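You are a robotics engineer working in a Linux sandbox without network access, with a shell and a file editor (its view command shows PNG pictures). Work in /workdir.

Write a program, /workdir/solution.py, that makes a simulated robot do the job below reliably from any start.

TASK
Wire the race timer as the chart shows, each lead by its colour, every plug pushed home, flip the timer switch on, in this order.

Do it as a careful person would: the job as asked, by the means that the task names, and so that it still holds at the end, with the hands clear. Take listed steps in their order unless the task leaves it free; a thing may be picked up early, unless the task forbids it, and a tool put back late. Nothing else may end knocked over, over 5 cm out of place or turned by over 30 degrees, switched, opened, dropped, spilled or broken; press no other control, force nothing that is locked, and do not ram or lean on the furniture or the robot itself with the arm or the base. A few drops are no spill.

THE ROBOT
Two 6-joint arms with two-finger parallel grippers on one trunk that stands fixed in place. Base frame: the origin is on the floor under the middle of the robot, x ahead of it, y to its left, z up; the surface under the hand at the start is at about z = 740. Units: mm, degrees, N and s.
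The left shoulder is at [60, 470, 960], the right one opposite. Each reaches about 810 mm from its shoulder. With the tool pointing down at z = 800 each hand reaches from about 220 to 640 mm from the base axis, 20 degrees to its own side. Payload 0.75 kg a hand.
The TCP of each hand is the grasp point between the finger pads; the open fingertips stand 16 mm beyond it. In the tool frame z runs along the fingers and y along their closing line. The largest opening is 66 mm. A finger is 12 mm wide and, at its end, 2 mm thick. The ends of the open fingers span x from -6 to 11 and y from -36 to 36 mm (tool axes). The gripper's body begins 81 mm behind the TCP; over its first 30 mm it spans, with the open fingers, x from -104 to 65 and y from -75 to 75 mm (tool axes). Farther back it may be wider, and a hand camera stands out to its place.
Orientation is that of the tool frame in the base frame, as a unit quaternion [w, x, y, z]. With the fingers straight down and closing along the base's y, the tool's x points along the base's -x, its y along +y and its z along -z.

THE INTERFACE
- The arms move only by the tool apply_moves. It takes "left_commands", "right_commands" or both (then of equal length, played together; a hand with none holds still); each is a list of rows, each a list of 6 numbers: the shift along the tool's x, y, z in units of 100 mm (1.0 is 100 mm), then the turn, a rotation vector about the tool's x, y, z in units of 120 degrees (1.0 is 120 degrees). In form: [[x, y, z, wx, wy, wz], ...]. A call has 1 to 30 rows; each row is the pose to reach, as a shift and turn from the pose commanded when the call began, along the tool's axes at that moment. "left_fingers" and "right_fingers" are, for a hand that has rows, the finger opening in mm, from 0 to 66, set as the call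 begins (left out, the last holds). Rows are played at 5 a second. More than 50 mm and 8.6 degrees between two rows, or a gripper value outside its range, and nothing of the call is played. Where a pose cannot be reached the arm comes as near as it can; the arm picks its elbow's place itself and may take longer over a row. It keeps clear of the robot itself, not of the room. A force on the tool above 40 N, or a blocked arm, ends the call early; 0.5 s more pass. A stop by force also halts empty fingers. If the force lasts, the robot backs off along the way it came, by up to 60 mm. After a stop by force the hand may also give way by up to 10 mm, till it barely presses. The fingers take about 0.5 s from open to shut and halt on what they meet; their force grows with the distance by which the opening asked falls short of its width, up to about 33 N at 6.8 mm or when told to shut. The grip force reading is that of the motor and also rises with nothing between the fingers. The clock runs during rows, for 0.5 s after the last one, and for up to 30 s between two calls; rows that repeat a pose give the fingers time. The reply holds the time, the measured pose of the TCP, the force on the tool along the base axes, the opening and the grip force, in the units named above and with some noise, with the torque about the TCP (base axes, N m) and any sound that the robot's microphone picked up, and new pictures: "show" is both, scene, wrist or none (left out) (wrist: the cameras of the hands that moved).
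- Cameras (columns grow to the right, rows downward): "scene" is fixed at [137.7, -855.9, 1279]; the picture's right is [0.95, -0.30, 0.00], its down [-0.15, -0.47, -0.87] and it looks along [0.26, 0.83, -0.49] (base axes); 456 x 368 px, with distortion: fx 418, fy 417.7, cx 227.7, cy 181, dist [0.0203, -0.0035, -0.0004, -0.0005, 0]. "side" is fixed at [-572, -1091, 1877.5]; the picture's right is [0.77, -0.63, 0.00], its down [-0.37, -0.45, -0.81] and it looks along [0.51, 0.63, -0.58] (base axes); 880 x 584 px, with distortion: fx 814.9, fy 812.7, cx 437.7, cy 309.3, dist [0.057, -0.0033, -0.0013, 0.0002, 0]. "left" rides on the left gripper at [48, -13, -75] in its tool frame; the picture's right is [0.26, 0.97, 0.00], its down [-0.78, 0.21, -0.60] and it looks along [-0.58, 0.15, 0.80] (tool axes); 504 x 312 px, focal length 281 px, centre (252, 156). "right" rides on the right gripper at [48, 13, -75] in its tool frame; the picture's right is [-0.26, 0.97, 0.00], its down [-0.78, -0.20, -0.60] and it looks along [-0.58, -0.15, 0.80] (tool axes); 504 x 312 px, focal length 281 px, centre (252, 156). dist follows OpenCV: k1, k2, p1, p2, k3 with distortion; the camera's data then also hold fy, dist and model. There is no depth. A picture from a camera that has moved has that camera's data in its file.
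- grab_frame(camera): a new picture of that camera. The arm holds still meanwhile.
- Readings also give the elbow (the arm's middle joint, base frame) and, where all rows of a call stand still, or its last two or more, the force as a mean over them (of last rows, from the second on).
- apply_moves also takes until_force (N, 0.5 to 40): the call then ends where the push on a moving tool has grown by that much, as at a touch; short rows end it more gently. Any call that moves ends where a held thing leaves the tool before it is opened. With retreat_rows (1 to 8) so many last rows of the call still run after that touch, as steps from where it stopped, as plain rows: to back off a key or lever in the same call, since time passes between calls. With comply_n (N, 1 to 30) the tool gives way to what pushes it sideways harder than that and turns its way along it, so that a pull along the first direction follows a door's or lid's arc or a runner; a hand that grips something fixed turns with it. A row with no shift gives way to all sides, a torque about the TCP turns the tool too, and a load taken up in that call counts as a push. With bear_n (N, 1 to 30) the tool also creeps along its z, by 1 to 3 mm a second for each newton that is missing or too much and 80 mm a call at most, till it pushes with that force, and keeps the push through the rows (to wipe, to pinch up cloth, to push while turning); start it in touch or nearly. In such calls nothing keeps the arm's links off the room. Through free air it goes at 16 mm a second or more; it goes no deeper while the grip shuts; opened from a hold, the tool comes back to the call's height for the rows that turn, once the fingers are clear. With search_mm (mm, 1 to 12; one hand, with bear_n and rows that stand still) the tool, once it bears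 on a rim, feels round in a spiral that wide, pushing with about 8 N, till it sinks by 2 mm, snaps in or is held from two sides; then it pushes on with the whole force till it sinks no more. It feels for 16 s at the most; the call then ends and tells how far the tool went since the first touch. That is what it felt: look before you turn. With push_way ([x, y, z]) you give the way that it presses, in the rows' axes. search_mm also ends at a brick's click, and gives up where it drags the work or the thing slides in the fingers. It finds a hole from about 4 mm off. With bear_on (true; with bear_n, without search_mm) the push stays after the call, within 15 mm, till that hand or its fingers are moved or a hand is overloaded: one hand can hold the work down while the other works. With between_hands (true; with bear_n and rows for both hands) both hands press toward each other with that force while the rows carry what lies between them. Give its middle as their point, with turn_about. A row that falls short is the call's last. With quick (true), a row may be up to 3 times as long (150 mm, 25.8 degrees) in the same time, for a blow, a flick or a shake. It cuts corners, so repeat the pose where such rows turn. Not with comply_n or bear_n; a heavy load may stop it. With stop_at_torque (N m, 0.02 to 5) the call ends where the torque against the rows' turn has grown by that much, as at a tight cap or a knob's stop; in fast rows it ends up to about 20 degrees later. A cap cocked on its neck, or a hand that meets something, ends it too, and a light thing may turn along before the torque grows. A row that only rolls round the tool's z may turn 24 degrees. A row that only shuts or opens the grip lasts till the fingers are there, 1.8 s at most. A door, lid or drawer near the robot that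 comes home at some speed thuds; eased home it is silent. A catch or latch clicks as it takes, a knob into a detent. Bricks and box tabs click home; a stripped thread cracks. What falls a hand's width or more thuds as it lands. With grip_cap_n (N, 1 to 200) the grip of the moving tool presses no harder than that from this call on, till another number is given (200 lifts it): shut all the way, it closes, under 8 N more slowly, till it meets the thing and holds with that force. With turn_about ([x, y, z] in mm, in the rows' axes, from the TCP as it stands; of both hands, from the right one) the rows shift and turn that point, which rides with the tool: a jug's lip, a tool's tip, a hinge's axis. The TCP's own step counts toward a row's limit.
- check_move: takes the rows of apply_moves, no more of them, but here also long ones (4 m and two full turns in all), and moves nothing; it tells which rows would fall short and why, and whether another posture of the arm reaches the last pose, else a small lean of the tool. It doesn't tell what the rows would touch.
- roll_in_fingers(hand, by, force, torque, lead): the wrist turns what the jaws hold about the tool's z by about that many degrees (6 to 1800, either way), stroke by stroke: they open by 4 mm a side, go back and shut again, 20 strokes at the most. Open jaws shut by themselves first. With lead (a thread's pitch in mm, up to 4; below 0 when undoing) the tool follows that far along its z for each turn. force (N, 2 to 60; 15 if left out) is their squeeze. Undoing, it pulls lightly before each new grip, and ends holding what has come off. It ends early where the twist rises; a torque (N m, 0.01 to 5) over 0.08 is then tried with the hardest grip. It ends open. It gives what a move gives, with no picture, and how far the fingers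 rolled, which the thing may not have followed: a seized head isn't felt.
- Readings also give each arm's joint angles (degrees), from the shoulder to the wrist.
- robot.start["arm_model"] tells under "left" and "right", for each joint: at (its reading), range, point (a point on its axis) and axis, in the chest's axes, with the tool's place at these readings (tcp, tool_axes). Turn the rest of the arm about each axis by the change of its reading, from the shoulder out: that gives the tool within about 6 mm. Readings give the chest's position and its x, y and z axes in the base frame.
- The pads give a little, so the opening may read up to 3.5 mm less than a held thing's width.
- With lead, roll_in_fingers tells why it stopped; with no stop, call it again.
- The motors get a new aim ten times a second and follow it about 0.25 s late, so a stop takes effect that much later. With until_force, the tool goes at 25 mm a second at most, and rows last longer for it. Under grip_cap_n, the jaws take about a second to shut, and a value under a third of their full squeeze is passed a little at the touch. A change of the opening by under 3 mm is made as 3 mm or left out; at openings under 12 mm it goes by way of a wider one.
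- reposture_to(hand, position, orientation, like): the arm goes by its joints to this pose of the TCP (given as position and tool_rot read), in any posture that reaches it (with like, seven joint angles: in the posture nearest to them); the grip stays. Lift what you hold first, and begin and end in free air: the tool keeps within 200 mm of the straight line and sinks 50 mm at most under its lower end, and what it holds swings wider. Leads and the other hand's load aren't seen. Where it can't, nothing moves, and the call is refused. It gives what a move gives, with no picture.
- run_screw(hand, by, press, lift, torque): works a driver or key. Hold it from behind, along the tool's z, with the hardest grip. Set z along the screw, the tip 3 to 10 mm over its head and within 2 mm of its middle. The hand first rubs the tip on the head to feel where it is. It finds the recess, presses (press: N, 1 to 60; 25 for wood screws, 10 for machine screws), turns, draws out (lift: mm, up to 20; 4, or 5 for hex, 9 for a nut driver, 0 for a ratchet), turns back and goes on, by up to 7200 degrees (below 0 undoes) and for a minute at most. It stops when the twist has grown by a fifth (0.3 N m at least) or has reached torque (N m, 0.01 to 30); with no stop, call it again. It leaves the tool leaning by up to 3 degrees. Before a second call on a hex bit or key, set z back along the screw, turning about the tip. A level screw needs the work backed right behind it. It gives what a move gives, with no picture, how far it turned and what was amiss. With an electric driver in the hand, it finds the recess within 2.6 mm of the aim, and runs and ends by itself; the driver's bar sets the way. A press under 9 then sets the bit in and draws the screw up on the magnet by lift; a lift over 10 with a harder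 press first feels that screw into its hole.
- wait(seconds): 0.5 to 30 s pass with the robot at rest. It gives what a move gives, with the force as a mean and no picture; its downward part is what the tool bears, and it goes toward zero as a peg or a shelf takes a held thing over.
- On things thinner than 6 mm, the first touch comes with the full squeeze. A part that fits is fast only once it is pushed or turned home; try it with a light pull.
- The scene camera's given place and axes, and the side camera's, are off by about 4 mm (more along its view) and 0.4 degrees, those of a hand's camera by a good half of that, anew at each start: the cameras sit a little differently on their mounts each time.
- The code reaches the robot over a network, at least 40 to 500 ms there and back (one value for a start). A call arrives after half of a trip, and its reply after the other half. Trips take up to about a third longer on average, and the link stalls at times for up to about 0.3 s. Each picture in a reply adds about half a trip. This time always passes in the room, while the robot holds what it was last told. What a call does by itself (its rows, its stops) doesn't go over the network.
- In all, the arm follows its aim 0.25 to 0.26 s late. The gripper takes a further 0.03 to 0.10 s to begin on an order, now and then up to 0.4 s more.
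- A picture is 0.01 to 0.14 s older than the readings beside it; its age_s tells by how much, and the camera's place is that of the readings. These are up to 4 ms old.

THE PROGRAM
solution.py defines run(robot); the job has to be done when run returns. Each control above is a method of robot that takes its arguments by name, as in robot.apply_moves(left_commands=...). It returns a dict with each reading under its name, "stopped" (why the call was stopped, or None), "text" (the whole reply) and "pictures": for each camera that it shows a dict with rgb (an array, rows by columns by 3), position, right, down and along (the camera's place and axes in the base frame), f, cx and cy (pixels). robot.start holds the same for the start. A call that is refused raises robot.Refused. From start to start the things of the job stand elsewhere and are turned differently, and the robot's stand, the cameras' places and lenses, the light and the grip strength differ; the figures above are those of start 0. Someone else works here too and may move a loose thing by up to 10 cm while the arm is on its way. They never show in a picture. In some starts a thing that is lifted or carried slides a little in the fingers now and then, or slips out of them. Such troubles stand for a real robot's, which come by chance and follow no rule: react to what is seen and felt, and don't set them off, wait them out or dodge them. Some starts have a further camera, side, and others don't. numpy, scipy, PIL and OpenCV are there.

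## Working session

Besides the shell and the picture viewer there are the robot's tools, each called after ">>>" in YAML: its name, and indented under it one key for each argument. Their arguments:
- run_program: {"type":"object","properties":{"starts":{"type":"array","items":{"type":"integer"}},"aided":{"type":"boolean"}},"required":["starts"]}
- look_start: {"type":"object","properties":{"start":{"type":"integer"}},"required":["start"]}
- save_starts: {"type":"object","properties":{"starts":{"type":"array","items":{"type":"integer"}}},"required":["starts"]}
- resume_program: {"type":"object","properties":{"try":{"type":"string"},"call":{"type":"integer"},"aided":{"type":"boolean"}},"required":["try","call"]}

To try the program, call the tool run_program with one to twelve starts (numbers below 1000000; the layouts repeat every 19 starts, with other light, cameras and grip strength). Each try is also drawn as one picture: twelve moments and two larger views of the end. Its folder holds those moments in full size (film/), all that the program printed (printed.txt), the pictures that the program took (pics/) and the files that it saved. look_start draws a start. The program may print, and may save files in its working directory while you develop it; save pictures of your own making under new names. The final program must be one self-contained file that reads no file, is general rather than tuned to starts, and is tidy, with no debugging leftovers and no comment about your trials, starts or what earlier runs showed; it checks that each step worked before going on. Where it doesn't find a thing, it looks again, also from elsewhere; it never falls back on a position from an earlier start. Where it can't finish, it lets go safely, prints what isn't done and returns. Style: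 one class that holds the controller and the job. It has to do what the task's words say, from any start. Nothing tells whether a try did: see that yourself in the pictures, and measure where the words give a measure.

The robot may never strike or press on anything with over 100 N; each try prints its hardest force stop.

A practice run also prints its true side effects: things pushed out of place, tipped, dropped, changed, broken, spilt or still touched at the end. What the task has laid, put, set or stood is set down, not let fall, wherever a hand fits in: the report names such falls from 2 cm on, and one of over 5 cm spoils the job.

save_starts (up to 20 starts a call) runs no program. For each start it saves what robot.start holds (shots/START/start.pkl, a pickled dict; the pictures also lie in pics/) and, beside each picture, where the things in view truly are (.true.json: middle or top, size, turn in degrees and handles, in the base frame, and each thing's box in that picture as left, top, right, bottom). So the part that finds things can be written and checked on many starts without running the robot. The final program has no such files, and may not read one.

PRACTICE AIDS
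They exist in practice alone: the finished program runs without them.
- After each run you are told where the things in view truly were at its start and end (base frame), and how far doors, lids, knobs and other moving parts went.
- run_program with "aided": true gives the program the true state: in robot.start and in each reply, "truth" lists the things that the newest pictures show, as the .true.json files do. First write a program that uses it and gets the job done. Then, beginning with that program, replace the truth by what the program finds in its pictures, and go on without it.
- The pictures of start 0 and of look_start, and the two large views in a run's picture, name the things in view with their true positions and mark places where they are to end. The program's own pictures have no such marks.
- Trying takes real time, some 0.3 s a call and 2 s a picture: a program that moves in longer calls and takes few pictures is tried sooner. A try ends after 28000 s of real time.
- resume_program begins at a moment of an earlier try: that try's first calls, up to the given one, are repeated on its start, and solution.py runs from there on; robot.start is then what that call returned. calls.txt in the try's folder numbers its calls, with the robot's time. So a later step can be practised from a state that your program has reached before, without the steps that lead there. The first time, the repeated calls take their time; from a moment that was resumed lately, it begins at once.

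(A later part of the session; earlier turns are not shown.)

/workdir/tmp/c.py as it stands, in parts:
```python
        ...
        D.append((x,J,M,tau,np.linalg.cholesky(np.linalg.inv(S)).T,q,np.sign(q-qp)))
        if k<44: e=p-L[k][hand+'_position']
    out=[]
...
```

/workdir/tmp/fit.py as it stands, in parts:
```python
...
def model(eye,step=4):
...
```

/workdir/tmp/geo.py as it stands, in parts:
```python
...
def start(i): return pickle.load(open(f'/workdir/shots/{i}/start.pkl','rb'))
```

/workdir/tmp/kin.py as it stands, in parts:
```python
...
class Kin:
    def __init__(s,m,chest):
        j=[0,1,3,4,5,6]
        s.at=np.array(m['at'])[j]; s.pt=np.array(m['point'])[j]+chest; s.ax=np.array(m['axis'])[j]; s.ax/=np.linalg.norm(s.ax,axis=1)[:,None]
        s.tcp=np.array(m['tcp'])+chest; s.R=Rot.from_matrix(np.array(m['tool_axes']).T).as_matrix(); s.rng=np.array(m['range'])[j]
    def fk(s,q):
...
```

```bash
cd /workdir; mkdir -p parts; cat > parts/a_geo.py <<'E'
"""Wire the race timer as its chart shows, then switch it on.

Everything is planned in the frame of the row of boxes: the origin lies on the table, in the
plane of the sockets; x points into the sockets, y to the robot's left and z up.
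Lengths are in mm and angles in degrees. A pose is a 4 x 4 matrix.
"""
import cv2
import numpy as np
from scipy import ndimage
from scipy.spatial.transform import Rotation

HANDS = ("left", "right")
JOINTS = [0, 1, 3, 4, 5, 6]

# The boxes as (colour, middle y, width), their common height, depth and edge radius.
BOXES = (("yellow", 269.3, 60.0), ("black", 174.9, 70.0), ("white", 0.0, 210.0),
         ("grey", -174.3, 89.8), ("green", -293.3, 89.0))
BOX_HEIGHT, BOX_DEPTH, BOX_RADIUS = 68.6, 70.0, 4.0
SOCKET_HEIGHT = 38.9
# Each socket as (y, colour of the lead that the chart draws to it).
SOCKETS = {
    "gate box": (269.4, "yellow"), "battery": (174.9, "black"), "timer power": (80.0, "black"),
    "timer gate": (40.0, "yellow"), "timer lane 1": (0.0, "red"), "timer lane 2": (-40.0, "blue"),
    "timer screen": (-80.0, "grey"), "screen": (-174.5, "grey"),
    "finish lane 1": (-273.8, "red"), "finish lane 2": (-313.3, "blue"),
}
# Half width and half height of the hole that takes each lead's plug.
HOLES = {"yellow": (2.0, 2.0), "red": (2.0, 2.0), "blue": (2.0, 2.0),
         "black": (2.9, 2.9), "grey": (7.0, 2.7)}

# Outlines of the two fingers in the left hand's picture, by opening; the right is its mirror.
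FINGER_OUTLINES = {
    12: ([(0, 145), (50, 101), (122, 116), (241, 86), (243, 104), (178, 312), (0, 312)],
         [(276, 96), (268, 118), (277, 312), (504, 312), (504, 200), (417, 181)]),
    30: ([(0, 88), (50, 92), (92, 101), (216, 80), (215, 102), (130, 312), (0, 312)],
         [(300, 102), (290, 125), (310, 312), (504, 312), (504, 200), (470, 194)]),
    66: ([(0, 76), (50, 74), (100, 71), (163, 67), (162, 95), (30, 312), (0, 312)],
         [(346, 113), (334, 135), (375, 312), (504, 312), (504, 192), (470, 175)]),
}


# ---------------------------------------------------------------- poses

def turn(vector):
    """Rotation matrix (or matrices) of a rotation vector in degrees."""
    return Rotation.from_rotvec(vector, degrees=True).as_matrix()


def pose(position=(0, 0, 0), axes=np.eye(3)):
    matrix = np.eye(4)
    matrix[:3, :3], matrix[:3, 3] = axes, position
    return matrix


def inverse(matrix):
    return pose(-matrix[:3, :3].T @ matrix[:3, 3], matrix[:3, :3].T)


def place(matrix, points):
    return np.asarray(points, float) @ matrix[:3, :3].T + matrix[:3, 3]


def nudge(matrix, step):
    """Shift a pose by step[:3] and turn it about its own origin by step[3:], in outer axes."""
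    return pose(matrix[:3, 3] + step[:3], turn(step[3:6]) @ matrix[:3, :3])


def offset(start, end):
    """The step for which nudge(start, step) is end."""
    rotation = Rotation.from_matrix(end[:3, :3] @ start[:3, :3].T)
    return np.r_[end[:3, 3] - start[:3, 3], rotation.as_rotvec(degrees=True)]


def shifted(matrix, x=0.0, y=0.0, z=0.0):
    return pose(matrix[:3, 3] + (x, y, z), matrix[:3, :3])


def heading_pose(position, heading, pitch=0.0, roll=0.0):
    """A pose whose x points along the heading, dipping by the pitch."""
    return pose(position, Rotation.from_euler("ZYX", [heading, pitch, roll], degrees=True).as_matrix())


def tool_pose(position, heading, tilt):
    """The tool with its fingers leaning from straight down toward the heading."""
    return heading_pose(position, heading, 180.0 - tilt)


def heading_of(matrix):
    return np.degrees(np.arctan2(matrix[1, 0], matrix[0, 0]))


def wrap(angle):
    return (angle + 180.0) % 360.0 - 180.0


def lever(axes, arms):
    """Steps (as columns) of a pose for one degree about each axis, at the given arms from them."""
    return np.vstack([np.radians(np.cross(axes, arms).T), np.transpose(axes)])


# ---------------------------------------------------------------- the arm's kinematics

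def read_chain(model, chest):
    axes = np.array(model["axis"], float)[JOINTS]
    tool_axes = Rotation.from_matrix(np.transpose(model["tool_axes"])).as_matrix()
    return {"at": np.array(model["at"])[JOINTS], "range": np.array(model["range"])[JOINTS],
            "points": np.array(model["point"])[JOINTS] + chest,
            "axes": axes / np.linalg.norm(axes, axis=1, keepdims=True),
            "tool": pose(np.add(model["tcp"], chest), tool_axes)}


def forward(chain, angles):
    """The tool's pose in the base frame, and a point on and the axis of each joint."""
    link, points, axes = np.eye(4), [], []
    for point, axis, rotation in zip(chain["points"], chain["axes"],
                                     turn(chain["axes"] * (angles - chain["at"])[:, None])):
        points.append(place(link, point))
        axes.append(link[:3, :3] @ axis)
        link = link @ pose(point - rotation @ point, rotation)
    return link @ chain["tool"], np.array(points), np.array(axes)


def backward(chain, target, angles):
    """Joint angles near the given ones that put the tool at a base frame pose, or None."""
    for _ in range(40):
        tool, points, axes = forward(chain, angles)
        error = offset(tool, target) * (1, 1, 1, 3, 3, 3)
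        if np.linalg.norm(error) < 0.2:
            return angles
        jacobian = lever(axes, tool[:3, 3] - points) * np.array([1, 1, 1, 3, 3, 3])[:, None]
        step = np.linalg.solve(jacobian.T @ jacobian + 0.003 * np.eye(6), jacobian.T @ error)
        angles = angles + step * min(1.0, 20.0 / np.abs(step).max())
    return None


def joint_loads(tool, points, axes):
    """Rough torque of the arm's own weight on each joint, in N m."""
    weights = ((1, (points[1] + points[2]) / 2, 8.0), (2, (points[2] + points[4]) / 2, 8.0),
               (5, place(tool, (3, 0, -120)), 9.0))
    return np.array([sum(np.cross(middle - points[joint], (0, 0, -weight)) @ axes[joint]
                         for last, middle, weight in weights if last >= joint)
                     for joint in range(6)]) / 1000.0


# ---------------------------------------------------------------- pictures

def make_view(picture):
    """A picture with its camera's lens and its pose as given, in the base frame."""
    axes = Rotation.from_matrix(np.transpose([picture["right"], picture["down"], picture["along"]]))
    rgb = np.ascontiguousarray(picture["rgb"])
    return {"pose": pose(picture["position"], axes.as_matrix()), "rgb": rgb,
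            "f": np.array([picture["f"], picture.get("fy", picture["f"])]),
            "centre": np.array([picture["cx"], picture["cy"]]) - 0.5, "dist": picture.get("dist"),
            "even": cv2.GaussianBlur(16 * np.sqrt(rgb.astype(np.float32) + 4), (0, 0), 0.7),
            "hidden": np.zeros(rgb.shape[:2], bool)}


def project(view, points, camera=None):
    camera = view["pose"] if camera is None else camera
    local = (np.asarray(points, float) - camera[:3, 3]) @ camera[:3, :3]
    flat = local[..., :2] / np.maximum(local[..., 2:], 1.0)
    if view["dist"] is not None:
        k1, k2, p1, p2 = view["dist"][:4]
        x, y = flat[..., 0], flat[..., 1]
        r = np.minimum(x * x + y * y, 2.0)
        gain = 1 + k1 * r + k2 * r * r
        flat = np.stack([x * gain + 2 * p1 * x * y + p2 * (r + 2 * x * x),
                         y * gain + p1 * (r + 2 * y * y) + 2 * p2 * x * y], -1)
    return flat * view["f"] + view["centre"]


def in_sight(view, pixels, border=3):
    """Which pixels lie in the picture and are not hidden by the robot's own hand."""
    height, width = view["hidden"].shape
    column, row = np.moveaxis(np.round(np.clip(pixels, -1e4, 1e4)).astype(int), -1, 0)
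    inside = (column >= border) & (column < width - border) & (row >= border) & (row < height - border)
    return inside & ~view["hidden"][np.clip(row, 0, height - 1), np.clip(column, 0, width - 1)]


def sample(image, pixels):
    """The image's values at any array of (column, row) places."""
    flat = pixels.reshape(-1, 2).astype(np.float32)
    padded = np.vstack([flat, np.zeros((512 - len(flat) % 512, 2), np.float32)]).reshape(-1, 512, 2)
    values = cv2.remap(image, padded, None, cv2.INTER_LINEAR, borderMode=cv2.BORDER_REPLICATE)
    return values.reshape((-1,) + image.shape[2:])[:len(flat)].reshape(pixels.shape[:-1] + image.shape[2:])


def finger_mask(hand, opening, shape, margin):
    mask = np.zeros(shape, np.uint8)
    openings = sorted(FINGER_OUTLINES)
    for finger in (0, 1):
        outlines = np.array([FINGER_OUTLINES[known][finger] for known in openings], float)
        outline = np.apply_along_axis(lambda values: np.interp(opening, openings, values), 0, outlines)
        cv2.fillPoly(mask, [np.round(outline).astype(np.int32)], 1)
    mask = cv2.dilate(mask, cv2.getStructuringElement(cv2.MORPH_ELLIPSE, (2 * margin + 1,) * 2)) > 0
    return mask if hand == "left" else mask[:, ::-1].copy()


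def block_edges(low, high, radius, eye, spacing):
    """Points on the edges of a rounded block that the eye sees, their tangents and weights."""
    points, tangents, weights = [], [], []
    for along in range(3):
        first, second = (along + 1) % 3, (along + 2) % 3
        span = high[along] - low[along] - 2.4 * radius
        count = max(2, int(span / spacing))
        for side_1, side_2 in ((-1, -1), (-1, 1), (1, -1), (1, 1)):
            line = np.zeros((count, 3))
            line[:, along] = low[along] + 1.2 * radius + span * (np.arange(count) + 0.5) / count
            line[:, first] = high[first] - radius if side_1 > 0 else low[first] + radius
            line[:, second] = high[second] - radius if side_2 > 0 else low[second] + radius
            sight = eye - line[0]
            sees_1, sees_2 = side_1 * sight[first] > radius, side_2 * sight[second] > radius
            if not (sees_1 or sees_2):
                continue
            normal = np.zeros(3)
            if sees_1 and sees_2:
                normal[[first, second]] = side_1, side_2
            else:
                sign = side_1 * side_2 * (1 if sees_1 else -1)
                normal[[first, second]] = -sign * sight[second], sign * sight[first]
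            points.append(line + radius * normal / np.linalg.norm(normal))
            tangents.append(np.tile(np.eye(3)[along], (count, 1)))
            weights.append(np.full(count, 0.5 if sees_1 and sees_2 else 1.0))
    return np.vstack(points), np.vstack(tangents), np.concatenate(weights)


def behind_block(points, eye, low, high):
    rays = np.where(np.abs(points - eye) < 1e-9, 1e-9, points - eye)
    one, other = (low - eye) / rays, (high - eye) / rays
    enter, leave = np.minimum(one, other).max(-1), np.maximum(one, other).min(-1)
    return (enter < leave) & (enter < 1) & (leave > 0)


def edge_normals(view, points, tangents, camera=None):
    pixels = project(view, points, camera)
    along = project(view, points + 0.5 * tangents, camera) - pixels
    along /= np.linalg.norm(along, axis=1, keepdims=True) + 1e-9
    return pixels, np.c_[-along[:, 1], along[:, 0]]


def find_edges(view, pixels, normals, reach):
    """The clearest edge within reach across each pixel: where it is, and its contrast."""
    steps = np.arange(-reach - 1, reach + 1.01, 0.5)
    across = pixels[:, None] + normals[:, None] * steps[:, None]
    along = np.c_[normals[:, 1], -normals[:, 0]][:, None]
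    profile = sum(sample(view["even"], across + along * side) for side in (-1.5, 0, 1.5)) / 3
    slope, steps = np.linalg.norm(profile[:, 2:] - profile[:, :-2], axis=2), steps[1:-1]
    merit = np.minimum(slope, 25 + 0.2 * slope) * np.exp(-0.5 * (steps / reach) ** 2)
    merit[:, 1:-1] *= (slope[:, 1:-1] >= slope[:, 2:]) & (slope[:, 1:-1] >= slope[:, :-2])
    merit[:, [0, -1]] = 0
    rows, best = np.arange(len(pixels)), np.clip(merit.argmax(1), 1, len(steps) - 2)
    distance = steps[best] + 0.5 * peak(slope[rows, best - 1], slope[rows, best], slope[rows, best + 1])
    found = pixels + normals * distance[:, None]
    return found, slope[rows, best] * ((merit[rows, best] > 2.5) & in_sight(view, found))


def peak(before, top, after):
    """Place of the peak of a parabola through three neighbouring values."""
    return 0.5 * np.clip((before - after) / np.minimum(before - 2 * top + after, -1e-9), -1, 1)


def robust_fit(residuals, weights, scale, values, information):
    """Values that keep weighted residuals small, outliers aside, against a prior centred on zero."""
    for _ in range(4):
        errors = residuals(values)
        jacobian = np.transpose([(residuals(values + 1e-3 * unit) - errors) / 1e-3
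                                 for unit in np.eye(len(values))])
        trust = weights ** 2 / (1 + (errors / scale) ** 2)
        gained = jacobian.T @ (jacobian * trust[:, None])
        values = values - np.linalg.solve(gained + information,
                                          jacobian.T @ (trust * errors) + information @ values)
    return values, gained, residuals(values)


# ---------------------------------------------------------------- finding the boxes

def box_bounds():
    return [(np.array([0, y - width / 2, 0]), np.array([BOX_DEPTH, y + width / 2, BOX_HEIGHT]))
            for _, y, width in BOXES]


def socket_place(name):
    return np.array([0.0, SOCKETS[name][0], SOCKET_HEIGHT])


def box_edges(camera, spacing):
    eye, bounds, parts = camera[:3, 3], box_bounds(), []
    for index, (low, high) in enumerate(bounds):
        points, tangents, weights = block_edges(low, high, BOX_RADIUS, eye, spacing)
        seen = (points - eye) @ camera[:3, 2] > 30
        for other in bounds[:index] + bounds[index + 1:]:
            seen &= ~behind_block(points, eye, *other)
        parts.append((points[seen], tangents[seen], (weights * np.where(points[:, 2] < 4, 0.6, 1))[seen]))
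    return [np.concatenate(part) for part in zip(*parts)]


def find_hole(view, camera, name, reach):
    """The pixel of an empty socket within reach (mm) of where the camera pose puts it, or None."""
    middle, colour = socket_place(name), SOCKETS[name][1]
    sight = middle - camera[:3, 3]
    distance = np.linalg.norm(sight)
    half_width, half_height = HOLES[colour]
    if sight[0] < 0.3 * distance or distance > 330 or sight @ camera[:3, 2] < 30:
        return None
    zoom = 4
    columns, rows, slack = int((half_width + 2.5) * zoom), int((half_height + 2.5) * zoom), int(reach * zoom)
    y, z = np.meshgrid(np.arange(-columns - slack, columns + slack + 1) / zoom,
                       np.arange(-rows - slack, rows + slack + 1) / zoom)
    face = sample(view["rgb"].astype(np.float32).mean(2),
                  project(view, middle + np.stack([0 * y, y, z], -1), camera))
    y, z = y[slack:-slack, slack:-slack], z[slack:-slack, slack:-slack]
    outside = (np.maximum(abs(y) - half_width, abs(z) - half_height) if colour == "grey"
               else np.hypot(y, z) - half_width)
    light = (outside > 0) & (outside < 0.8) if name == "battery" else outside > 0
    pattern = cv2.GaussianBlur(light.astype(np.float32), (0, 0), 0.8 * zoom * distance / view["f"][0])
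    match = cv2.matchTemplate(face, pattern, cv2.TM_CCOEFF_NORMED)
    _, likeness, _, (column, row) = cv2.minMaxLoc(match)
    if likeness < 0.7 or not (0 < column < 2 * slack and 0 < row < 2 * slack):
        return None
    middle = middle + np.array([0, column + peak(*match[row, column - 1:column + 2]) - slack,
                                row + peak(*match[row - 1:row + 2, column]) - slack]) / zoom
    corners = [(0, a * half_width, b * half_height) for a in (-1, 1) for b in (-1, 1)]
    return project(view, middle, camera) if in_sight(view, project(view, middle + corners, camera)).all() else None


def search_boxes(view, spread):
    """The turn of the camera, of up to spread degrees, that lays the boxes' edges on the picture's."""
    camera = view["pose"]
    smooth = cv2.GaussianBlur(view["even"], (0, 0), 1.0)
    right, down = cv2.Sobel(smooth, -1, 1, 0) / 8, cv2.Sobel(smooth, -1, 0, 1) / 8
    maps = []
    for angle in np.arange(12) * np.pi / 12:
        across = np.linalg.norm(right * np.cos(angle) + down * np.sin(angle), axis=2)
        along = np.linalg.norm(down * np.cos(angle) - right * np.sin(angle), axis=2)
        edge = np.clip((across - 1.5 * along) / 12, 0, 1) * ~view["hidden"]
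        maps.append(cv2.GaussianBlur(cv2.dilate(edge, np.ones((3, 3), np.uint8)), (0, 0), 1.5))
    maps = np.pad(maps, ((0, 0), (1, 1), (1, 1)))
    points, tangents, _ = box_edges(camera, 10)
    pixels, normals = edge_normals(view, points, tangents)
    near = (np.abs(pixels - view["centre"]) < view["centre"] + 50).all(1)
    slant = np.round(np.arctan2(normals[near, 1], normals[near, 0]) / np.pi * 12).astype(int) % 12
    local = place(inverse(camera), points[near]).astype(np.float32)
    grid = np.arange(-spread, spread + 0.1, 0.7)
    turns = np.reshape(np.meshgrid(grid, grid, np.arange(-4, 5) * spread / 6), (3, -1)).T
    best = (-1.0, None)
    for depth in (0.0, -1.2 * spread, 1.2 * spread):
        turned = (local - np.float32([0, 0, depth])) @ turn(turns).astype(np.float32)
        pixels = np.round(turned[..., :2] / turned[..., 2:] * view["f"] + view["centre"]).astype(int) + 1
        scores = maps[slant, np.clip(pixels[..., 1], 0, maps.shape[1] - 1),
                      np.clip(pixels[..., 0], 0, maps.shape[2] - 1)].sum(1)
        if scores.max() > best[0]:
            best = (scores.max(), np.r_[camera[:3, 2] * depth, camera[:3, :3] @ turns[scores.argmax()]])
    return best[1]


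def fit_boxes(view, step, covariance, reaches, empty):
    """Correct the camera's pose by the boxes' edges and empty sockets.

    Gives the step from the view's pose, the information gained, how many edge points fit,
    how many were looked for, and the sockets that were found.
    """
    for reach in reaches:
        camera = nudge(view["pose"], step)
        points, tangents, weights = box_edges(camera, 4)
        pixels, normals = edge_normals(view, points, tangents, camera)
        seen = in_sight(view, pixels)
        points, pixels, normals, weights = points[seen], pixels[seen], normals[seen], weights[seen]
        found, contrast = find_edges(view, pixels, normals, reach)
        holes = {name: find_hole(view, camera, name, 0.7 * reach + 0.5) for name in empty}
        holes = {name: pixel for name, pixel in holes.items() if pixel is not None}
        places = np.reshape([socket_place(name) for name in holes], (-1, 3))
        spots = np.reshape(list(holes.values()), (-1, 2))

        def residuals(values):
            moved = nudge(view["pose"], values)
            return np.r_[((project(view, points, moved) - found) * normals).sum(1),
                         (project(view, places, moved) - spots).ravel()]

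        trust = np.r_[0.5 * weights * np.minimum(1, contrast / 10), np.full(spots.size, 4.0)]
        step, gained, errors = robust_fit(residuals, trust, 0.3 * reach, step, np.linalg.inv(covariance))
    fitting = ((np.abs(errors[:len(points)]) < 1.0) & (contrast > 0)).sum()
    return step, gained, fitting, len(points), list(holes)


def colour_maps(rgb):
    """How much each pixel looks like each colour of the job, from 0 to 1."""
    level = np.log(cv2.GaussianBlur(rgb.astype(np.float32), (0, 0), 0.6) + 12)
    lit = level.mean(2) > np.median(level.mean(2))
    plain = lit & (np.ptp(level, axis=2) < 0.35)
    level = level - np.median(level[plain if plain.any() else lit], axis=0)
    red, green, blue = np.moveaxis(level, -1, 0)
    ramp = lambda values, low, high: np.clip((values - low) / (high - low), 0, 1)
    neutral = 1 - ramp(np.ptp(level, axis=2), 0.25, 0.45)
    return {"red": ramp(red - np.maximum(green, blue), 0.35, 0.65),
            "blue": ramp(blue - red, 0.35, 0.7) * ramp(blue - green, 0.1, 0.25),
            "green": ramp(green - np.maximum(red, blue), 0.2, 0.45),
            "yellow": ramp(green - blue, 0.45, 0.8) * ramp(red - green, -0.1, 0.05),
            "black": ramp(-level.max(2), 0.6, 0.9) * neutral,
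            "white": ramp(level.min(2), -0.3, 0.15) * neutral,
            "grey": neutral * (1 - ramp(-level.max(2), 0.8, 1.1))}


def guess_boxes(views, table):
    """The pose of the boxes' frame in the base frame that fits their colours in the views best."""
    spots = {colour: np.array([(x, y + side * width, z) for side in np.linspace(-0.4, 0.4, 5)
                               for x, z in ((0, 15), (0, 45), (12, BOX_HEIGHT), (55, BOX_HEIGHT))])
             for colour, y, width in BOXES}
    worth = {"yellow": 1.5, "black": 0.5, "white": 0.7, "grey": 0.3, "green": 2.0}
    maps = [colour_maps(view["rgb"]) for view in views]
    best = np.array([520.0, 0.0, 0.0])
    for spans, counts, blur in (((240, 320, 24), (25, 33, 9), 3.0), ((20, 20, 4), (11, 11, 9), 1.5)):
        guesses = best + np.reshape(np.meshgrid(*map(np.linspace, np.negative(spans), spans, counts)), (3, -1)).T
        axes = turn(guesses[:, 2:] * (0, 0, 1))
        origins = np.c_[guesses[:, :2], np.full(len(guesses), table)]
        scores = np.zeros(len(guesses))
        for colour, points in spots.items():
            points = np.einsum("nij,pj->npi", axes, points) + origins[:, None]
            for view, likeness in zip(views, maps):
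                pixels = project(view, points)
                values = sample(cv2.GaussianBlur(likeness[colour], (0, 0), blur), pixels)
                scores += view.get("worth", 1.0) * worth[colour] * (values * in_sight(view, pixels)).mean(1)
        best = guesses[scores.argmax()]
    return heading_pose((best[0], best[1], table), best[2]), scores.max()
E
cat > tmp/d.py <<'E'
import sys,json,glob,time; sys.path.insert(0,'parts')
from a_geo import *; import pickle
np.set_printoptions(precision=1,suppress=True,linewidth=170)
for i in range(19):
    s=pickle.load(open(f'shots/{i}/start.pkl','rb'))
    sw=[t for f in glob.glob(f'shots/{i}/pics/*.true.json') for t in json.load(open(f))['things'] if 'switch' in t['name']][0]['centre']
    O=np.array([sw[0]-48,sw[1]+47,740]); o=[]
    for cams in (('scene',),('scene','side'),('left','right')):
        vs=[make_view(s['pictures'][c]) for c in cams]
        for c,v in zip(cams,vs):
            if c in HANDS: v['hidden']=finger_mask(c,66,v['hidden'].shape,8)
        T,sc=guess_boxes(vs,740.); o.append(f"{np.r_[(T[:3,3]-O)[:2],heading_of(T)]} {sc:.1f}")
    print(i,*o)
E
time python3 tmp/d.py
```

```text
0 [  8. -15.   0.] 4.5 [12. -3.  0.] 8.4 [ 36. -11.  -1.] 3.9
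1 [ -6. -21.   0.] 4.3 [ 6. -5.  0.] 8.5 [-10.   7.  -4.] 4.1
2 [  2. -29.   0.] 4.1 [10. -9.  0.] 8.2 [ 50. -17.   2.] 4.1
3 [ -4. -31.   0.] 4.1 [ 8. -3.  0.] 7.8 [36. 17. -2.] 3.8
4 [ 8. -3.  0.] 4.5 [12. -3.  1.] 7.4 [ 12. -15.   6.] 3.0
5 [ 0. -7.  0.] 3.9 [8. 5. 0.] 7.3 [  0. -15.   2.] 3.4
6 [ 14. -13.   0.] 4.5 [14. -1. -1.] 8.2 [ 2. -9.  5.] 4.5
7 [8. 5. 0.] 4.3 [8. 5. 0.] 8.5 [0. 1. 0.] 3.8
8 [ -8. -19.   0.] 4.4 [ 4. -3.  0.] 8.2 [24.  1. -2.] 4.1
9 [ 8. -3.  0.] 4.6 [0. 9. 0.] 8.7 [24. 21.  2.] 3.5
10 [  8. -11.   0.] 4.4 [ 8. -3.  0.] 9.0 [12.  5. -2.] 3.9
11 [4. 1. 0.] 4.6 [4. 1. 0.] 9.2 [20. 21. -8.] 3.5
12 [ 30. -11.   0.] 4.4 [30. -7. -1.] 6.6 [30. -3. -4.] 4.3
13 [  0. -31.   0.] 4.3 [ 8. -3.  0.] 8.3 [  4. -11.   0.] 4.3
14 [  4. -19.   0.] 4.3 [  8. -11.   0.] 8.6 [ 24. -23.   7.] 3.2
15 [26. 23.  0.] 4.4 [14. -1.  0.] 8.5 [6. 3. 0.] 4.2
16 [12.  5.  0.] 4.5 [12. -7.  0.] 8.4 [56.  5.  4.] 3.6
17 [16. -3.  0.] 3.8 [12.  1.  0.] 7.2 [28.  1. -2.] 3.7
18 [12. 17.  0.] 4.0 [12.  9.  0.] 7.9 [ 52. -15.   3.] 3.1
real	0m36.763s
user	0m35.879s
sys	0m1.146s
```

```bash
cd /workdir; cat > parts/c_ctl.py <<'E'


# ---------------------------------------------------------------- the controller and the job

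# What is unknown about an arm, with its spread: joint offsets, sag under load, play,
# a fixed offset at the tool, and a remainder that holds only near the present posture.
ARM_SPREADS = np.r_[[1.0, 1.0, 1.0, 2.5, 2.5, 3.0], [0.0, 0.1, 0.25, 1.0, 1.0, 0.0],
                    [0.0, 0.2, 0.2, 0.4, 0.4, 0.0], [4.0, 4.0, 5.0, 0.5, 0.5, 0.5],
                    [0.8, 0.8, 0.8, 0.25, 0.25, 0.25]]
BASE_SPREADS = np.array([25.0, 25.0, 3.0, 3.0])
ARM_SLOTS = {"left": slice(4, 34), "right": slice(34, 64)}
SIDE = {"left": 1.0, "right": -1.0}
TABLE_HEIGHT = 740.0


class RaceTimerJob:
    """Keeps track of where the hands truly are, moves them, and does the job."""

    def __init__(self, robot):
        self.robot = robot
        self.reply = robot.start
        chest = np.array(self.reply["chest position"])
        self.chains = {hand: read_chain(robot.start["arm_model"][hand], chest) for hand in HANDS}
        self.base = np.eye(4)
        self.errors = np.zeros(64)
        self.covariance = np.diag(np.r_[BASE_SPREADS, ARM_SPREADS, ARM_SPREADS] ** 2) + 1e-8 * np.eye(64)
        self.mounts = {hand: inverse(self.reading(hand)) @ make_view(self.reply["pictures"][hand])["pose"]
                       for hand in HANDS}
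        self.given_mounts = dict(self.mounts)
        self.aims = {hand: self.reading(hand) for hand in HANDS}
        self.filled = set()

    # ------------------------------------------------------------ where the hands are

    def reading(self, hand):
        w, x, y, z = self.reply[hand + "_tool_rot"]
        return pose(self.reply[hand + "_position"], Rotation.from_quat([x, y, z, w]).as_matrix())

    def angles(self, hand):
        return np.array(self.reply[hand + "_joint angles"])[JOINTS]

    def opening(self, hand):
        return self.reply[hand + "_gripper_width"]

    def base_pose(self):
        return heading_pose(self.errors[:3], self.errors[3]) @ self.base

    def true_tool(self, hand, angles=None, reading=None):
        """Where the tool truly is for a reading, and how that depends on the estimated errors."""
        if angles is None:
            angles, reading = self.angles(hand), self.reading(hand)
        offsets, sag, play, at_tool, remainder = self.errors[ARM_SLOTS[hand]].reshape(5, 6)
        nominal, points, axes = forward(self.chains[hand], angles)
        loads = joint_loads(nominal, points, axes)
        leaning = np.tanh(loads / 0.03)
        bent, points, axes = forward(self.chains[hand], angles + offsets + sag * loads + play * leaning)
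        base = self.base_pose()
        tool = nudge(base @ bent @ inverse(nominal) @ reading @ nudge(np.eye(4), at_tool), remainder)
        joints = lever(axes @ base[:3, :3].T, tool[:3, 3] - place(base, points))
        jacobian = np.zeros((6, 64))
        jacobian[:3, :3] = np.eye(3)
        jacobian[:, 3:4] = lever([(0, 0, 1)], [tool[:3, 3] - self.errors[:3]])
        jacobian[:, ARM_SLOTS[hand]] = np.hstack([joints, joints * loads, joints * leaning,
                                                  np.kron(np.eye(2), tool[:3, :3]), np.eye(6)])
        return tool, jacobian

    def tool(self, hand):
        return self.true_tool(hand)[0]

    def learn(self, jacobian, step, information):
        """Take in a measured step from the expected pose, with the information it carries."""
        spread = self.covariance @ jacobian.T
        gain = spread @ np.linalg.solve(information @ jacobian @ spread + np.eye(len(step)), information)
        self.errors = self.errors + gain @ step
        self.covariance = self.covariance - gain @ spread.T
        self.covariance = (self.covariance + self.covariance.T) / 2

    def take(self, reply):
        """Make a reply the present state; what was learnt of a posture fades as the arm leaves it."""
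        before = {hand: self.angles(hand) for hand in HANDS}
        self.reply = reply
        for hand in HANDS:
            kept = np.exp(-np.linalg.norm(self.angles(hand) - before[hand]) / 80.0)
            slots = np.arange(ARM_SLOTS[hand].stop - 6, ARM_SLOTS[hand].stop)
            self.errors[slots] *= kept
            self.covariance[slots] *= kept
            self.covariance[:, slots] *= kept
            self.covariance[slots, slots] += (1 - kept ** 2) * ARM_SPREADS[-6:] ** 2
        return reply

    # ------------------------------------------------------------ looking

    def view(self, hand):
        """A picture from a hand at rest, posed where that hand is believed to be."""
        view = make_view(self.robot.grab_frame(camera=hand)["pictures"][hand])
        view["reading"] = view["pose"] @ inverse(self.given_mounts[hand])
        view["hand"], view["angles"] = hand, self.angles(hand)
        view["hidden"] = finger_mask(hand, self.opening(hand), view["hidden"].shape, 10)
        self.pose_view(view)
        return view

    def pose_view(self, view):
        """Set a view's pose by the present estimate; gives its dependence on the errors."""
        tool, jacobian = self.true_tool(view["hand"], view["angles"], view["reading"])
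        view["tool"], view["pose"] = tool, tool @ self.mounts[view["hand"]]
        jacobian[:3] += np.radians(np.cross(jacobian[3:].T, view["pose"][:3, 3] - tool[:3, 3]).T)
        return jacobian

    def take_bearings(self, view, step=None):
        """Correct the estimate by the boxes in a view. Gives the sockets seen, or None if nothing fits."""
        jacobian = self.pose_view(view)
        noise = np.diag([0.15, 0.15, 0.15, 0.05, 0.05, 0.05]) ** 2
        covariance = jacobian @ self.covariance @ jacobian.T + noise
        reaches = (3, 2, 2) if step is None else (7, 5, 3, 2, 2)
        empty = [name for name in SOCKETS if name not in self.filled]
        step, gained, fitting, sought, holes = fit_boxes(
            view, np.zeros(6) if step is None else step, covariance, reaches, empty)
        view["fit"] = (step, fitting, sought, holes)
        if (fitting < 25 or fitting < 0.45 * sought) and not holes:
            return None
        gained = gained + 1e-6 * np.eye(6)
        measured = step + np.linalg.solve(gained, np.linalg.solve(covariance, step))
        self.learn(jacobian, measured, np.linalg.inv(np.linalg.inv(gained) + noise))
        self.pose_view(view)
        return holes

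    # ------------------------------------------------------------ moving

    def solve(self, hand, target, angles):
        """The reading, and the joint angles near the given ones, at which the tool truly is at target."""
        base = self.base_pose()
        reading = inverse(base) @ target
        for _ in range(3):
            angles = backward(self.chains[hand], reading, angles)
            if angles is None:
                return None, None
            reading = reading @ inverse(self.true_tool(hand, angles, reading)[0]) @ target
        return reading, angles

    def play(self, hand, aims, rest=0, **options):
        """Play a list of aims (commanded poses in the base frame) as the rows of one call."""
        rows = []
        for aim in list(aims) + [aims[-1]] * rest:
            step = offset(np.eye(4), inverse(self.aims[hand]) @ aim)
            rows.append([float(value) for value in step / (100, 100, 100, 120, 120, 120)])
        if "fingers" in options:
            options[hand + "_fingers"] = float(options.pop("fingers"))
        reply = self.take(self.robot.apply_moves(**{hand + "_commands": rows}, **options))
        self.aims[hand] = aims[-1]
        return reply

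    def glide(self, hand, aim, pace=30.0, rest=1, **options):
        """Command a straight move to an aim, at about pace mm a row."""
        start = self.aims[hand]
        step = offset(start, aim)
        count = int(max(1, np.ceil(np.linalg.norm(step[:3]) / pace), np.ceil(np.linalg.norm(step[3:]) / 7.0)))
        aims = [nudge(start, step * (index + 1) / count) for index in range(count)]
        for first in range(0, count, 26):
            reply = self.play(hand, aims[first:first + 26], rest * (first + 26 >= count), **options)
            if reply["stopped"]:
                break
        return reply

    def move(self, hand, target, tolerance=None, **options):
        """Bring the tool to a true pose; with a tolerance, make up for the joints' friction."""
        reading, _ = self.solve(hand, target, self.angles(hand))
        reply = self.glide(hand, reading, **options)
        for _ in range(6 if tolerance else 0):
            miss = offset(self.reading(hand), reading)
            if reply["stopped"] or np.linalg.norm(miss * (1, 1, 1, 2, 2, 2)) < tolerance:
                break
            reply = self.glide(hand, nudge(self.aims[hand], 0.8 * miss))
        return reply

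    def calibrate(self):
        views = [make_view(picture) for picture in self.reply["pictures"].values()]
        for name, view in zip(self.reply["pictures"], views):
            if name in HANDS:
                view["hidden"], view["worth"] = finger_mask(name, 66, view["hidden"].shape, 8), 0.4
        self.base = inverse(guess_boxes(views, TABLE_HEIGHT)[0])
        for hand in HANDS:
            self.move(hand, self.rest_pose(hand))
        for hand in HANDS:
            side = SIDE[hand]
            for index, (x, y, z, heading, tilt) in enumerate((
                    (-190, 150, 230, -10, 10), (-130, 40, 150, -10, 20), (-110, 230, 130, 0, 30),
                    (-110, 100, 130, -50, 20), (-130, 180, 140, 35, 20))):
                self.move(hand, tool_pose((x, side * y, z), side * heading, tilt), rest=2)
                view = self.view(hand)
                start = view["pose"]
                if index == 0:
                    guess = guess_boxes([dict(view, pose=inverse(self.base) @ start)], TABLE_HEIGHT)[0]
                    view["pose"] = inverse(guess) @ inverse(self.base) @ start
                step = offset(start, nudge(view["pose"], search_boxes(view, 7 if index < 2 else 4)))
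                self.take_bearings(view, step)
                print(hand, index, np.round(view["fit"][0], 1), view["fit"][1:])
            self.move(hand, self.rest_pose(hand))

    def rest_pose(self, hand):
        return self.base_pose() @ tool_pose((270, 360 * SIDE[hand], TABLE_HEIGHT + 230), 0, 10)
E
cat > build.sh <<'E'
#!/bin/bash
cd /workdir; cat parts/[a-z]_*.py > core.py
E
chmod +x build.sh; ./build.sh
cat > tmp/devjob.py <<'E'
import sys, pickle, time; sys.path.insert(0,'/workdir')
from core import *
np.set_printoptions(precision=1,suppress=True,linewidth=200)
class Dev(RaceTimerJob):
    def __init__(s,robot):
        super().__init__(robot); s.views=[]; s.calls=[]; s.talk=False
    def view(s,hand,tag=None):
        v=super().view(hand); v['tag']=tag; v['open']=s.opening(hand); v['clock']=s.reply['clock']; v['base']=s.base_pose(); s.views.append(v); return v
    def play(s,hand,aims,rest=0,**o):
        r=super().play(hand,aims,rest,**o)
        s.calls.append((hand,s.aims[hand],s.reading(hand),s.angles(hand),{k:v for k,v in r.items() if k not in('pictures',)},o))
        if s.talk:
            extra=[l for l in r['text'].split('\n') if not l.startswith(('left','right','chest','clock'))]
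            print(f"{r['clock']:.1f}",hand[0],'aim-read',offset(s.reading(hand),s.aims[hand]),'true',s.tool(hand)[:3,3],'F',r[hand+'_force'],'w',s.opening(hand),r[hand+'_grip_force'],r['stopped'],extra)
        return r
    def truth(s):
        r=s.robot.grab_frame(camera='side'); T=r.get('truth',[])
        return T
    def save(s):
        pickle.dump(dict(views=[{k:v for k,v in w.items() if k!='even'} for w in s.views],calls=s.calls,errors=s.errors,cov=s.covariance,base=s.base,mounts=s.mounts,chains=s.chains,truth=s.robot.start.get('truth')),open('log.pkl','wb'))
E
cat > solution.py <<'E'
import sys; sys.path.insert(0,'/workdir/tmp')
from devjob import *
def run(robot):
    j=Dev(robot)
    try:
        j.calibrate(); print(j.errors[:4],j.errors[4:34],j.errors[34:],inverse(j.base_pose())[:3,3],sep='\n')
        sw=[t for t in robot.start['truth'] if 'switch' in t['name']][0]['centre']; O=np.array([sw[0]-48,sw[1]+47,740])
        t=[t for t in robot.start['truth'] if t['name']=='blue plug' and abs(t['yaw'])<90][0]
        hd=t['yaw']+90; P=heading_pose(np.array(t['centre'])-O,hd); h='right'; tilt=25
        j.talk=True
        G=P@tool_pose((0,0,0),0,tilt)@pose((-3,0,-10))
        j.move(h,shifted(G,z=70),fingers=66); j.view(h,'above')
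        j.move(h,shifted(G,z=25),1.0,fingers=30); j.view(h,'near')
        j.glide(h,shifted(j.aims[h],z=-35),pace=4,until_force=4); j.view(h,'down')
        print(j.reply['text'])
        j.glide(h,j.aims[h],rest=2); j.view(h,'still')
    finally: j.save()
E
```

```text
(no output)
```

>>> run_program:
  starts: [0]
  aided: true

```text
start 0: the program ran to its end; ended at 60 s after 38 calls; force stops 0; side effects: none; picture: runs/004_start0/film.png
truly, at the start (base frame, mm): red lead middle [330.0, 180.0, 743.0]; red plug middle [296.0, 392.0, 746.0], turned 9.0 degrees; red plug middle [363.0, -31.0, 746.0], turned -171.0 degrees; black lead middle [333.0, -224.0, 743.0]; black plug middle [285.0, -96.0, 746.0], turned 20.0 degrees; black plug middle [381.0, -352.0, 746.0], turned -160.0 degrees; grey lead middle [387.0, 379.0, 743.0]; grey plug middle [346.0, 509.0, 746.0], turned 18.0 degrees; grey plug middle [428.0, 249.0, 746.0], turned -162.0 degrees; blue lead middle [413.0, -219.0, 743.0]; blue plug middle [422.0, -5.0, 746.0], turned -2.0 degrees; blue plug middle [405.0, -433.0, 746.0], turned 179.0 degrees; yellow lead middle [398.0, -71.0, 743.0]; yellow plug middle [409.0, 128.0, 746.0], turned -2.0 degrees; yellow plug middle [366.0, -265.0, 746.0], turned 164.0 degrees; timer switch middle [528.0, -12.0, 816.0], slid to 0.0 (shut 0.0, open 15.0)
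truly, at the end (base frame, mm): red lead middle [330.0, 180.0, 743.0]; red plug middle [296.0, 392.0, 746.0], turned 9.0 degrees; red plug middle [363.0, -31.0, 746.0], turned -171.0 degrees; black lead middle [333.0, -224.0, 743.0]; black plug middle [285.0, -96.0, 746.0], turned 20.0 degrees; black plug middle [381.0, -352.0, 746.0], turned -160.0 degrees; grey lead middle [387.0, 379.0, 743.0]; grey plug middle [346.0, 509.0, 746.0], turned 18.0 degrees; grey plug middle [428.0, 249.0, 746.0], turned -162.0 degrees; blue lead middle [413.0, -219.0, 743.0]; blue plug middle [422.0, -5.0, 746.0], turned -2.0 degrees; blue plug middle [405.0, -433.0, 746.0], turned 179.0 degrees; yellow lead middle [398.0, -71.0, 743.0]; yellow plug middle [409.0, 128.0, 746.0], turned -2.0 degrees; yellow plug middle [366.0, -265.0, 746.0], turned 164.0 degrees; timer switch middle [528.0, -12.0, 816.0], slid to 0.0 (shut 0.0, open 15.0)
truly, parts that move: timer switch slides from 0 (shut) to 15 (open) mm: 0 at the start, 0 to 0 on the way, 0 at the end
), 224, ['timer screen', 'finish lane 1'])
right 3 [ 1.  -1.3 -0.1  0.4 -0.3  0.2] (np.int64(281), 379, ['timer power', 'timer gate', 'timer lane 1', 'timer lane 2', 'screen'])
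right 4 [ 0.6 -1.1 -0.4  0.2 -0.  -0.1] (np.int64(179), 222, ['finish lane 1', 'finish lane 2'])
[ 7.5 -2.2 -2.9  0.7]
[ 0.5 -0.5 -0.3 -1.9 -1.2  2.3  0.   0.   0.1  0.  -0.1  0.   0.  -0.  -0.   0.1  0.   0.   1.6 -1.1  1.2 -0.2 -0.3 -0.1  0.1  0.1  0.  -0.  -0.   0. ]
[-1.3 -0.1 -0.2  1.9  0.9 -0.1  0.  -0.  -0.   0.2 -0.2 -0.   0.  -0.  -0.   0.1  0.  -0.   1.  -1.9  6.7  0.1 -0.3  0.   0.  -0.1 -0.1  0.  -0.  -0. ]
[484.6  34.3 742.9]
48.4 r aim-read [ 1.2  3.3 -0.7  0.2 -0.3  0.3] true [-59.3 -44.8  87.1] F [-4.8, -4.7, 0.2] w 66.1 0.1 None []
49.8 r aim-read [-0.9  0.7 -4.5 -0.2  0.1 -0.2] true [-57.2 -42.2  45.9] F [-0.6, -0.8, 2.0] w 30.0 0.1 None []
50.8 r aim-read [-0.5 -1.1 -5.2 -0.5  0.3 -0. ] true [-58.2 -39.8  43. ] F [-0.2, 1.0, 1.9] w 30.0 0.1 None []
51.9 r aim-read [ 1.1 -0.8 -2.8 -0.4 -0.1 -0.1] true [-59.8 -41.5  39.2] F [-3.5, -2.7, 1.2] w 30.0 0.0 None []
52.9 r aim-read [ 2.1 -0.5 -0.8 -0.1 -0.5  0.1] true [-59.4 -41.8  38.9] F [-0.5, -1.6, 1.3] w 30.0 0.1 None []
53.9 r aim-read [ 1.8 -1.2  0.9 -0.1 -0.4  0.1] true [-58.  -40.9  39.2] F [1.7, 1.3, 0.0] w 30.0 0.0 None []
55.0 r aim-read [ 1.8 -1.3  2.7 -0.1 -0.4  0.1] true [-58.  -41.2  39.1] F [1.1, 0.7, -0.3] w 30.0 0.1 None []
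56.0 r aim-read [ 1.6 -0.8  4.5  0.1 -0.6  0.1] true [-57.8 -42.   39.1] F [-0.1, 0.9, -0.8] w 30.0 0.0 None []
58.8 r aim-read [ 0.9 -0.6 -3.1 -0.1 -0.2 -0. ] true [-56.8 -42.1  11.6] F [-2.9, -1.8, 2.0] w 30.0 0.1 None []
clock: 58.8
left_position: [262.4, 360.2, 967.9]
left_tool_rot: [0.065, 0.015, 0.998, -0.007]
left_force: [1.0, -0.9, -0.3]
left_ft_torque: [0.01, 0.0, -0.02]
left_gripper_width: 66.1
left_grip_force: 0.0
left_joint angles: [31.2, -26.5, 0.0, 133.7, -3.4, 65.9, 30.5]
left_elbow: [-8.9, 511.9, 1254.9]
right_position: [417.3, -4.9, 754.8]
right_tool_rot: [0.155, -0.689, 0.695, 0.135]
right_force: [-2.9, -1.8, 2.0]
right_ft_torque: [-0.1, 0.04, 0.08]
right_gripper_width: 30.0
right_grip_force: 0.1
right_joint angles: [47.6, 51.0, 0.0, 72.2, 22.6, 40.1, -57.1]
right_elbow: [242.2, -269.9, 1101.9]
right joints allow a turn about the tool's z of: [230.0, -110.0]
chest position: [0.2, -0.2, 960.0]
chest axes: [[1.0, 0.0, 0.0], [0.0, 1.0, 0.0], [0.0, 0.0, 1.0]]
60.2 r aim-read [ 0.8 -0.7 -3.  -0.1 -0.2 -0. ] true [-56.6 -42.   11.5] F [-2.4, -2.5, 1.3] w 30.0 0.0 None []
```

```bash
cd /workdir; head -12 runs/004_start0/printed.txt | cut -c1-120; cat > tmp/e.py <<'E'
import sys; sys.path.insert(0,'/workdir')
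from core import *; import pickle
np.set_printoptions(precision=2,suppress=True,linewidth=200)
D=pickle.load(open(sys.argv[1]+'/log.pkl','rb')); prev={}
for h,aim,rd,q,r,o in D['calls']:
    if h!='right': continue
    t,pts,axs=forward(D['chains'][h],q); J=lever(axs,t[:3,3]-pts)
    dq=np.linalg.solve(J,offset(rd,aim)); W=np.r_[np.array(r[h+'_force'])/1000/np.pi*180,r[h+'_ft_torque']]
    print('moved',np.round(q-prev.get(h,q),1),'lag',dq,'tau',J.T@W); prev[h]=q
from PIL import Image
Image.fromarray(np.hstack([v['rgb'] for v in D['views'][-4:-1]])).save('tmp/z.png')
E
python3 tmp/e.py runs/004_start0
```

```text
left 0 [-150.5  129.3   33.2   -8.1   -2.3  -22.6] (np.int64(244), 575, [])
left 1 [ 6.1 -9.9 -2.5 -1.1 -2.   1.3] (np.int64(168), 218, ['timer power', 'timer gate', 'timer lane 1'])
left 2 [ 4.5 -1.1 -0.6 -0.3 -0.4  0.1] (np.int64(204), 251, ['gate box', 'timer power'])
left 3 [ 0.4  1.2  0.4  0.1 -0.4 -0.1] (np.int64(279), 374, ['battery', 'timer power', 'timer gate', 'timer lane 1', 'ti
left 4 [ 0.4  0.7 -0.2 -0.2 -0.2  0. ] (np.int64(127), 201, ['gate box'])
right 0 [-54.1   1.   24.6   2.6   4.1  -5.5] (np.int64(145), 369, [])
right 1 [13.4 -5.2 -3.4  0.5  1.4 -1.5] (np.int64(184), 218, ['timer lane 1', 'timer lane 2', 'timer screen'])
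right 2 [ 3.8  0.7 -3.2 -0.2 -0.5 -0.7] (np.int64(175), 224, ['timer screen', 'finish lane 1'])
right 3 [ 1.  -1.3 -0.1  0.4 -0.3  0.2] (np.int64(281), 379, ['timer power', 'timer gate', 'timer lane 1', 'timer lane 2
right 4 [ 0.6 -1.1 -0.4  0.2 -0.  -0.1] (np.int64(179), 222, ['finish lane 1', 'finish lane 2'])
[ 7.5 -2.2 -2.9  0.7]
[ 0.5 -0.5 -0.3 -1.9 -1.2  2.3  0.   0.   0.1  0.  -0.1  0.   0.  -0.  -0.   0.1  0.   0.   1.6 -1.1  1.2 -0.2 -0.3 -0.1
moved [0. 0. 0. 0. 0. 0.] lag [ 0.06 -0.6   0.23 -0.6   0.16  0.15] tau [ 0.04 -0.07 -1.34 -0.09 -0.69 -0.02]
moved [ 27.6  36.2 -39.2  -2.7   4.6  18.3] lag [-0.06  0.59 -0.52 -0.14  0.17 -0.1 ] tau [-0.23  0.37  1.35  0.09  0.68  0.01]
moved [  3.   25.3 -22.9  -9.8  -6.7   7.2] lag [ 0.3   0.13  0.26 -0.36 -0.65  0.5 ] tau [-0.7   0.76  2.04  0.05  1.41 -0.  ]
moved [ -8.5 -22.6  46.4 -23.7 -24.1  23.2] lag [-0.16 -0.89  0.64 -1.08 -0.36  0.81] tau [ 0.39  0.03 -1.58 -0.14 -0.79  0.05]
moved [ -0.1  11.  -23.1  38.4   2.9 -78.9] lag [ 0.15  0.48 -0.43 -0.54 -0.04  0.63] tau [-0.77  0.48  1.61 -0.22  0.82 -0.04]
moved [  4.5  -1.4   0.9 -20.7  23.2  98.7] lag [-0.23  0.   -0.26  0.12  0.13 -0.22] tau [-0.38  0.38  1.19  0.06  0.59 -0.01]
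moved [-24.6 -48.9  37.1  16.4   0.5 -67.8] lag [-0.13 -0.1   0.07 -0.33  0.53 -0.36] tau [ 0.33 -0.19 -1.5   0.07 -0.98 -0.02]
moved [ 13.7  69.  -60.4  26.8 -16.5 -87. ] lag [ 0.14  0.56 -0.86 -0.04 -0.   -0.11] tau [ 0.58  0.65  1.9  -0.16  1.16 -0.08]
moved [-0.1  4.3  0.4  2.  -4.9 -3.3] lag [ 0.16  0.52 -0.12 -0.11 -0.29  0.36] tau [ 0.03 -0.9  -0.22 -0.    0.18 -0.02]
moved [ 0.3  0.4  0.   0.2 -0.6  0.2] lag [-0.    0.6  -0.21 -0.22  0.15  0.19] tau [ 0.52 -1.12 -0.72  0.15 -0.05 -0.05]
moved [ 0.   0.3  0.   0.1  0.3 -0.1] lag [-0.04  0.4  -0.3  -0.46  0.06  0.34] tau [ 0.62 -0.05  0.95  0.05  0.66  0.02]
moved [-0.1  0.2 -0.3 -0.2  0.4  0.4] lag [-0.04  0.12 -0.11 -0.52 -0.28  0.06] tau [-0.29 -0.38  0.19 -0.04  0.31  0.  ]
moved [ 0.   0.   0.  -0.1 -0.5 -0.2] lag [-0.1  -0.15  0.07 -0.44 -0.13  0.02] tau [-0.32 -0.26 -0.59  0.07 -0.29  0.05]
moved [ 0.   0.   0.1 -0.1  0.   0. ] lag [-0.12 -0.38  0.16 -0.43 -0.01  0.01] tau [-0.3  -0.09 -0.36  0.01 -0.28  0.03]
moved [0.  0.  0.  0.  0.2 0. ] lag [-0.07 -0.65  0.38 -0.35 -0.23 -0.03] tau [ 0.32  0.26 -0.04  0.12 -0.14  0.03]
moved [-0.1  2.9  0.   1.2 -3.1 -1.8] lag [-0.05  0.36 -0.06 -0.11 -0.34 -0.08] tau [ 0.78 -0.4   0.61  0.03  0.68 -0.06]
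moved [0.  0.1 0.  0.  0.  0. ] lag [-0.04  0.32 -0.01 -0.1  -0.35 -0.09] tau [ 0.27  0.06  0.9  -0.07  0.7  -0.02]
```

View /workdir/tmp/z.png

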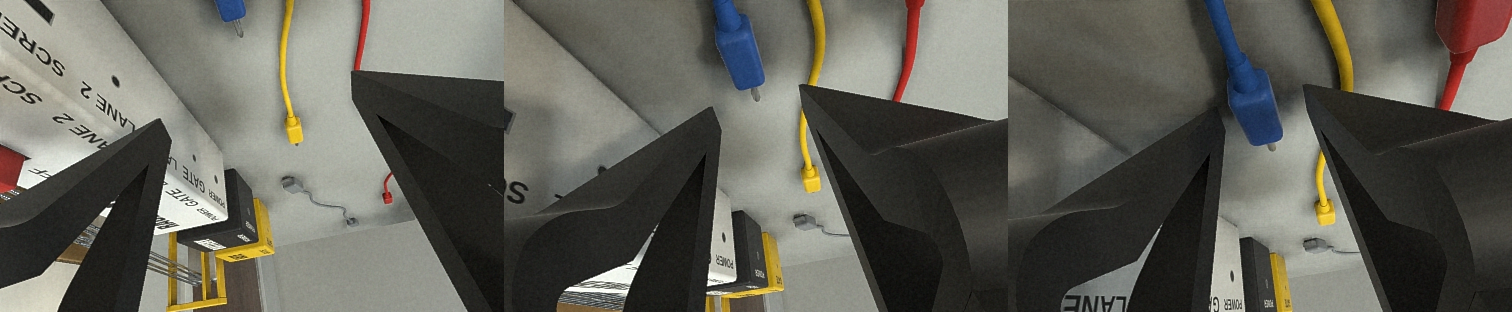

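```bash
cd /workdir; cat > tmp/f.py <<'E'
import sys; sys.path.insert(0,'/workdir')
from core import *; import pickle
from PIL import Image
np.set_printoptions(precision=2,suppress=True,linewidth=200)
D=pickle.load(open('runs/004_start0/log.pkl','rb'))
O=np.array([480,35,740]); out=[]
def show(v,name,sgn):
    t=[t for t in D['truth'] if t['name']==name and (abs(t['yaw'])<90)==sgn][0]
    P=heading_pose(np.array(t['centre'])-O+[0,0,.5],t['yaw']+90); c=project(v,P[:3,3]); z=4; h=62
    M=np.array([[z,0,-z*(c[0]-h)],[0,z,-z*(c[1]-h)]])
    im=cv2.warpAffine((255*(v['rgb']/255.)**.7).astype(np.uint8),M,(2*h*z,2*h*z),flags=cv2.INTER_CUBIC)
    w=t['size'][0]/2; L=t['size'][2]/2
    pts=block_edges(np.array([-13-(L-25)*-1,-w,-6.5]),np.array([11+(25-L),w,6.5]),2,place(inverse(P),v['pose'][:3,3]),1.5)[0]
    for u in project(v,place(P,np.vstack([pts,[(L,0,0),(-L,0,0)]]))): cv2.circle(im,tuple(np.round(M@np.r_[u,1]).astype(int)),2,(255,0,255),-1)
    out.append(im)
V=D['views']
show(V[-3],'blue plug',True); show(V[-2],'blue plug',True); show(V[5],'blue plug',True)
Image.fromarray(np.hstack(out)).save('tmp/z.png')
E
python3 tmp/f.py
```

```text
(no output)
```

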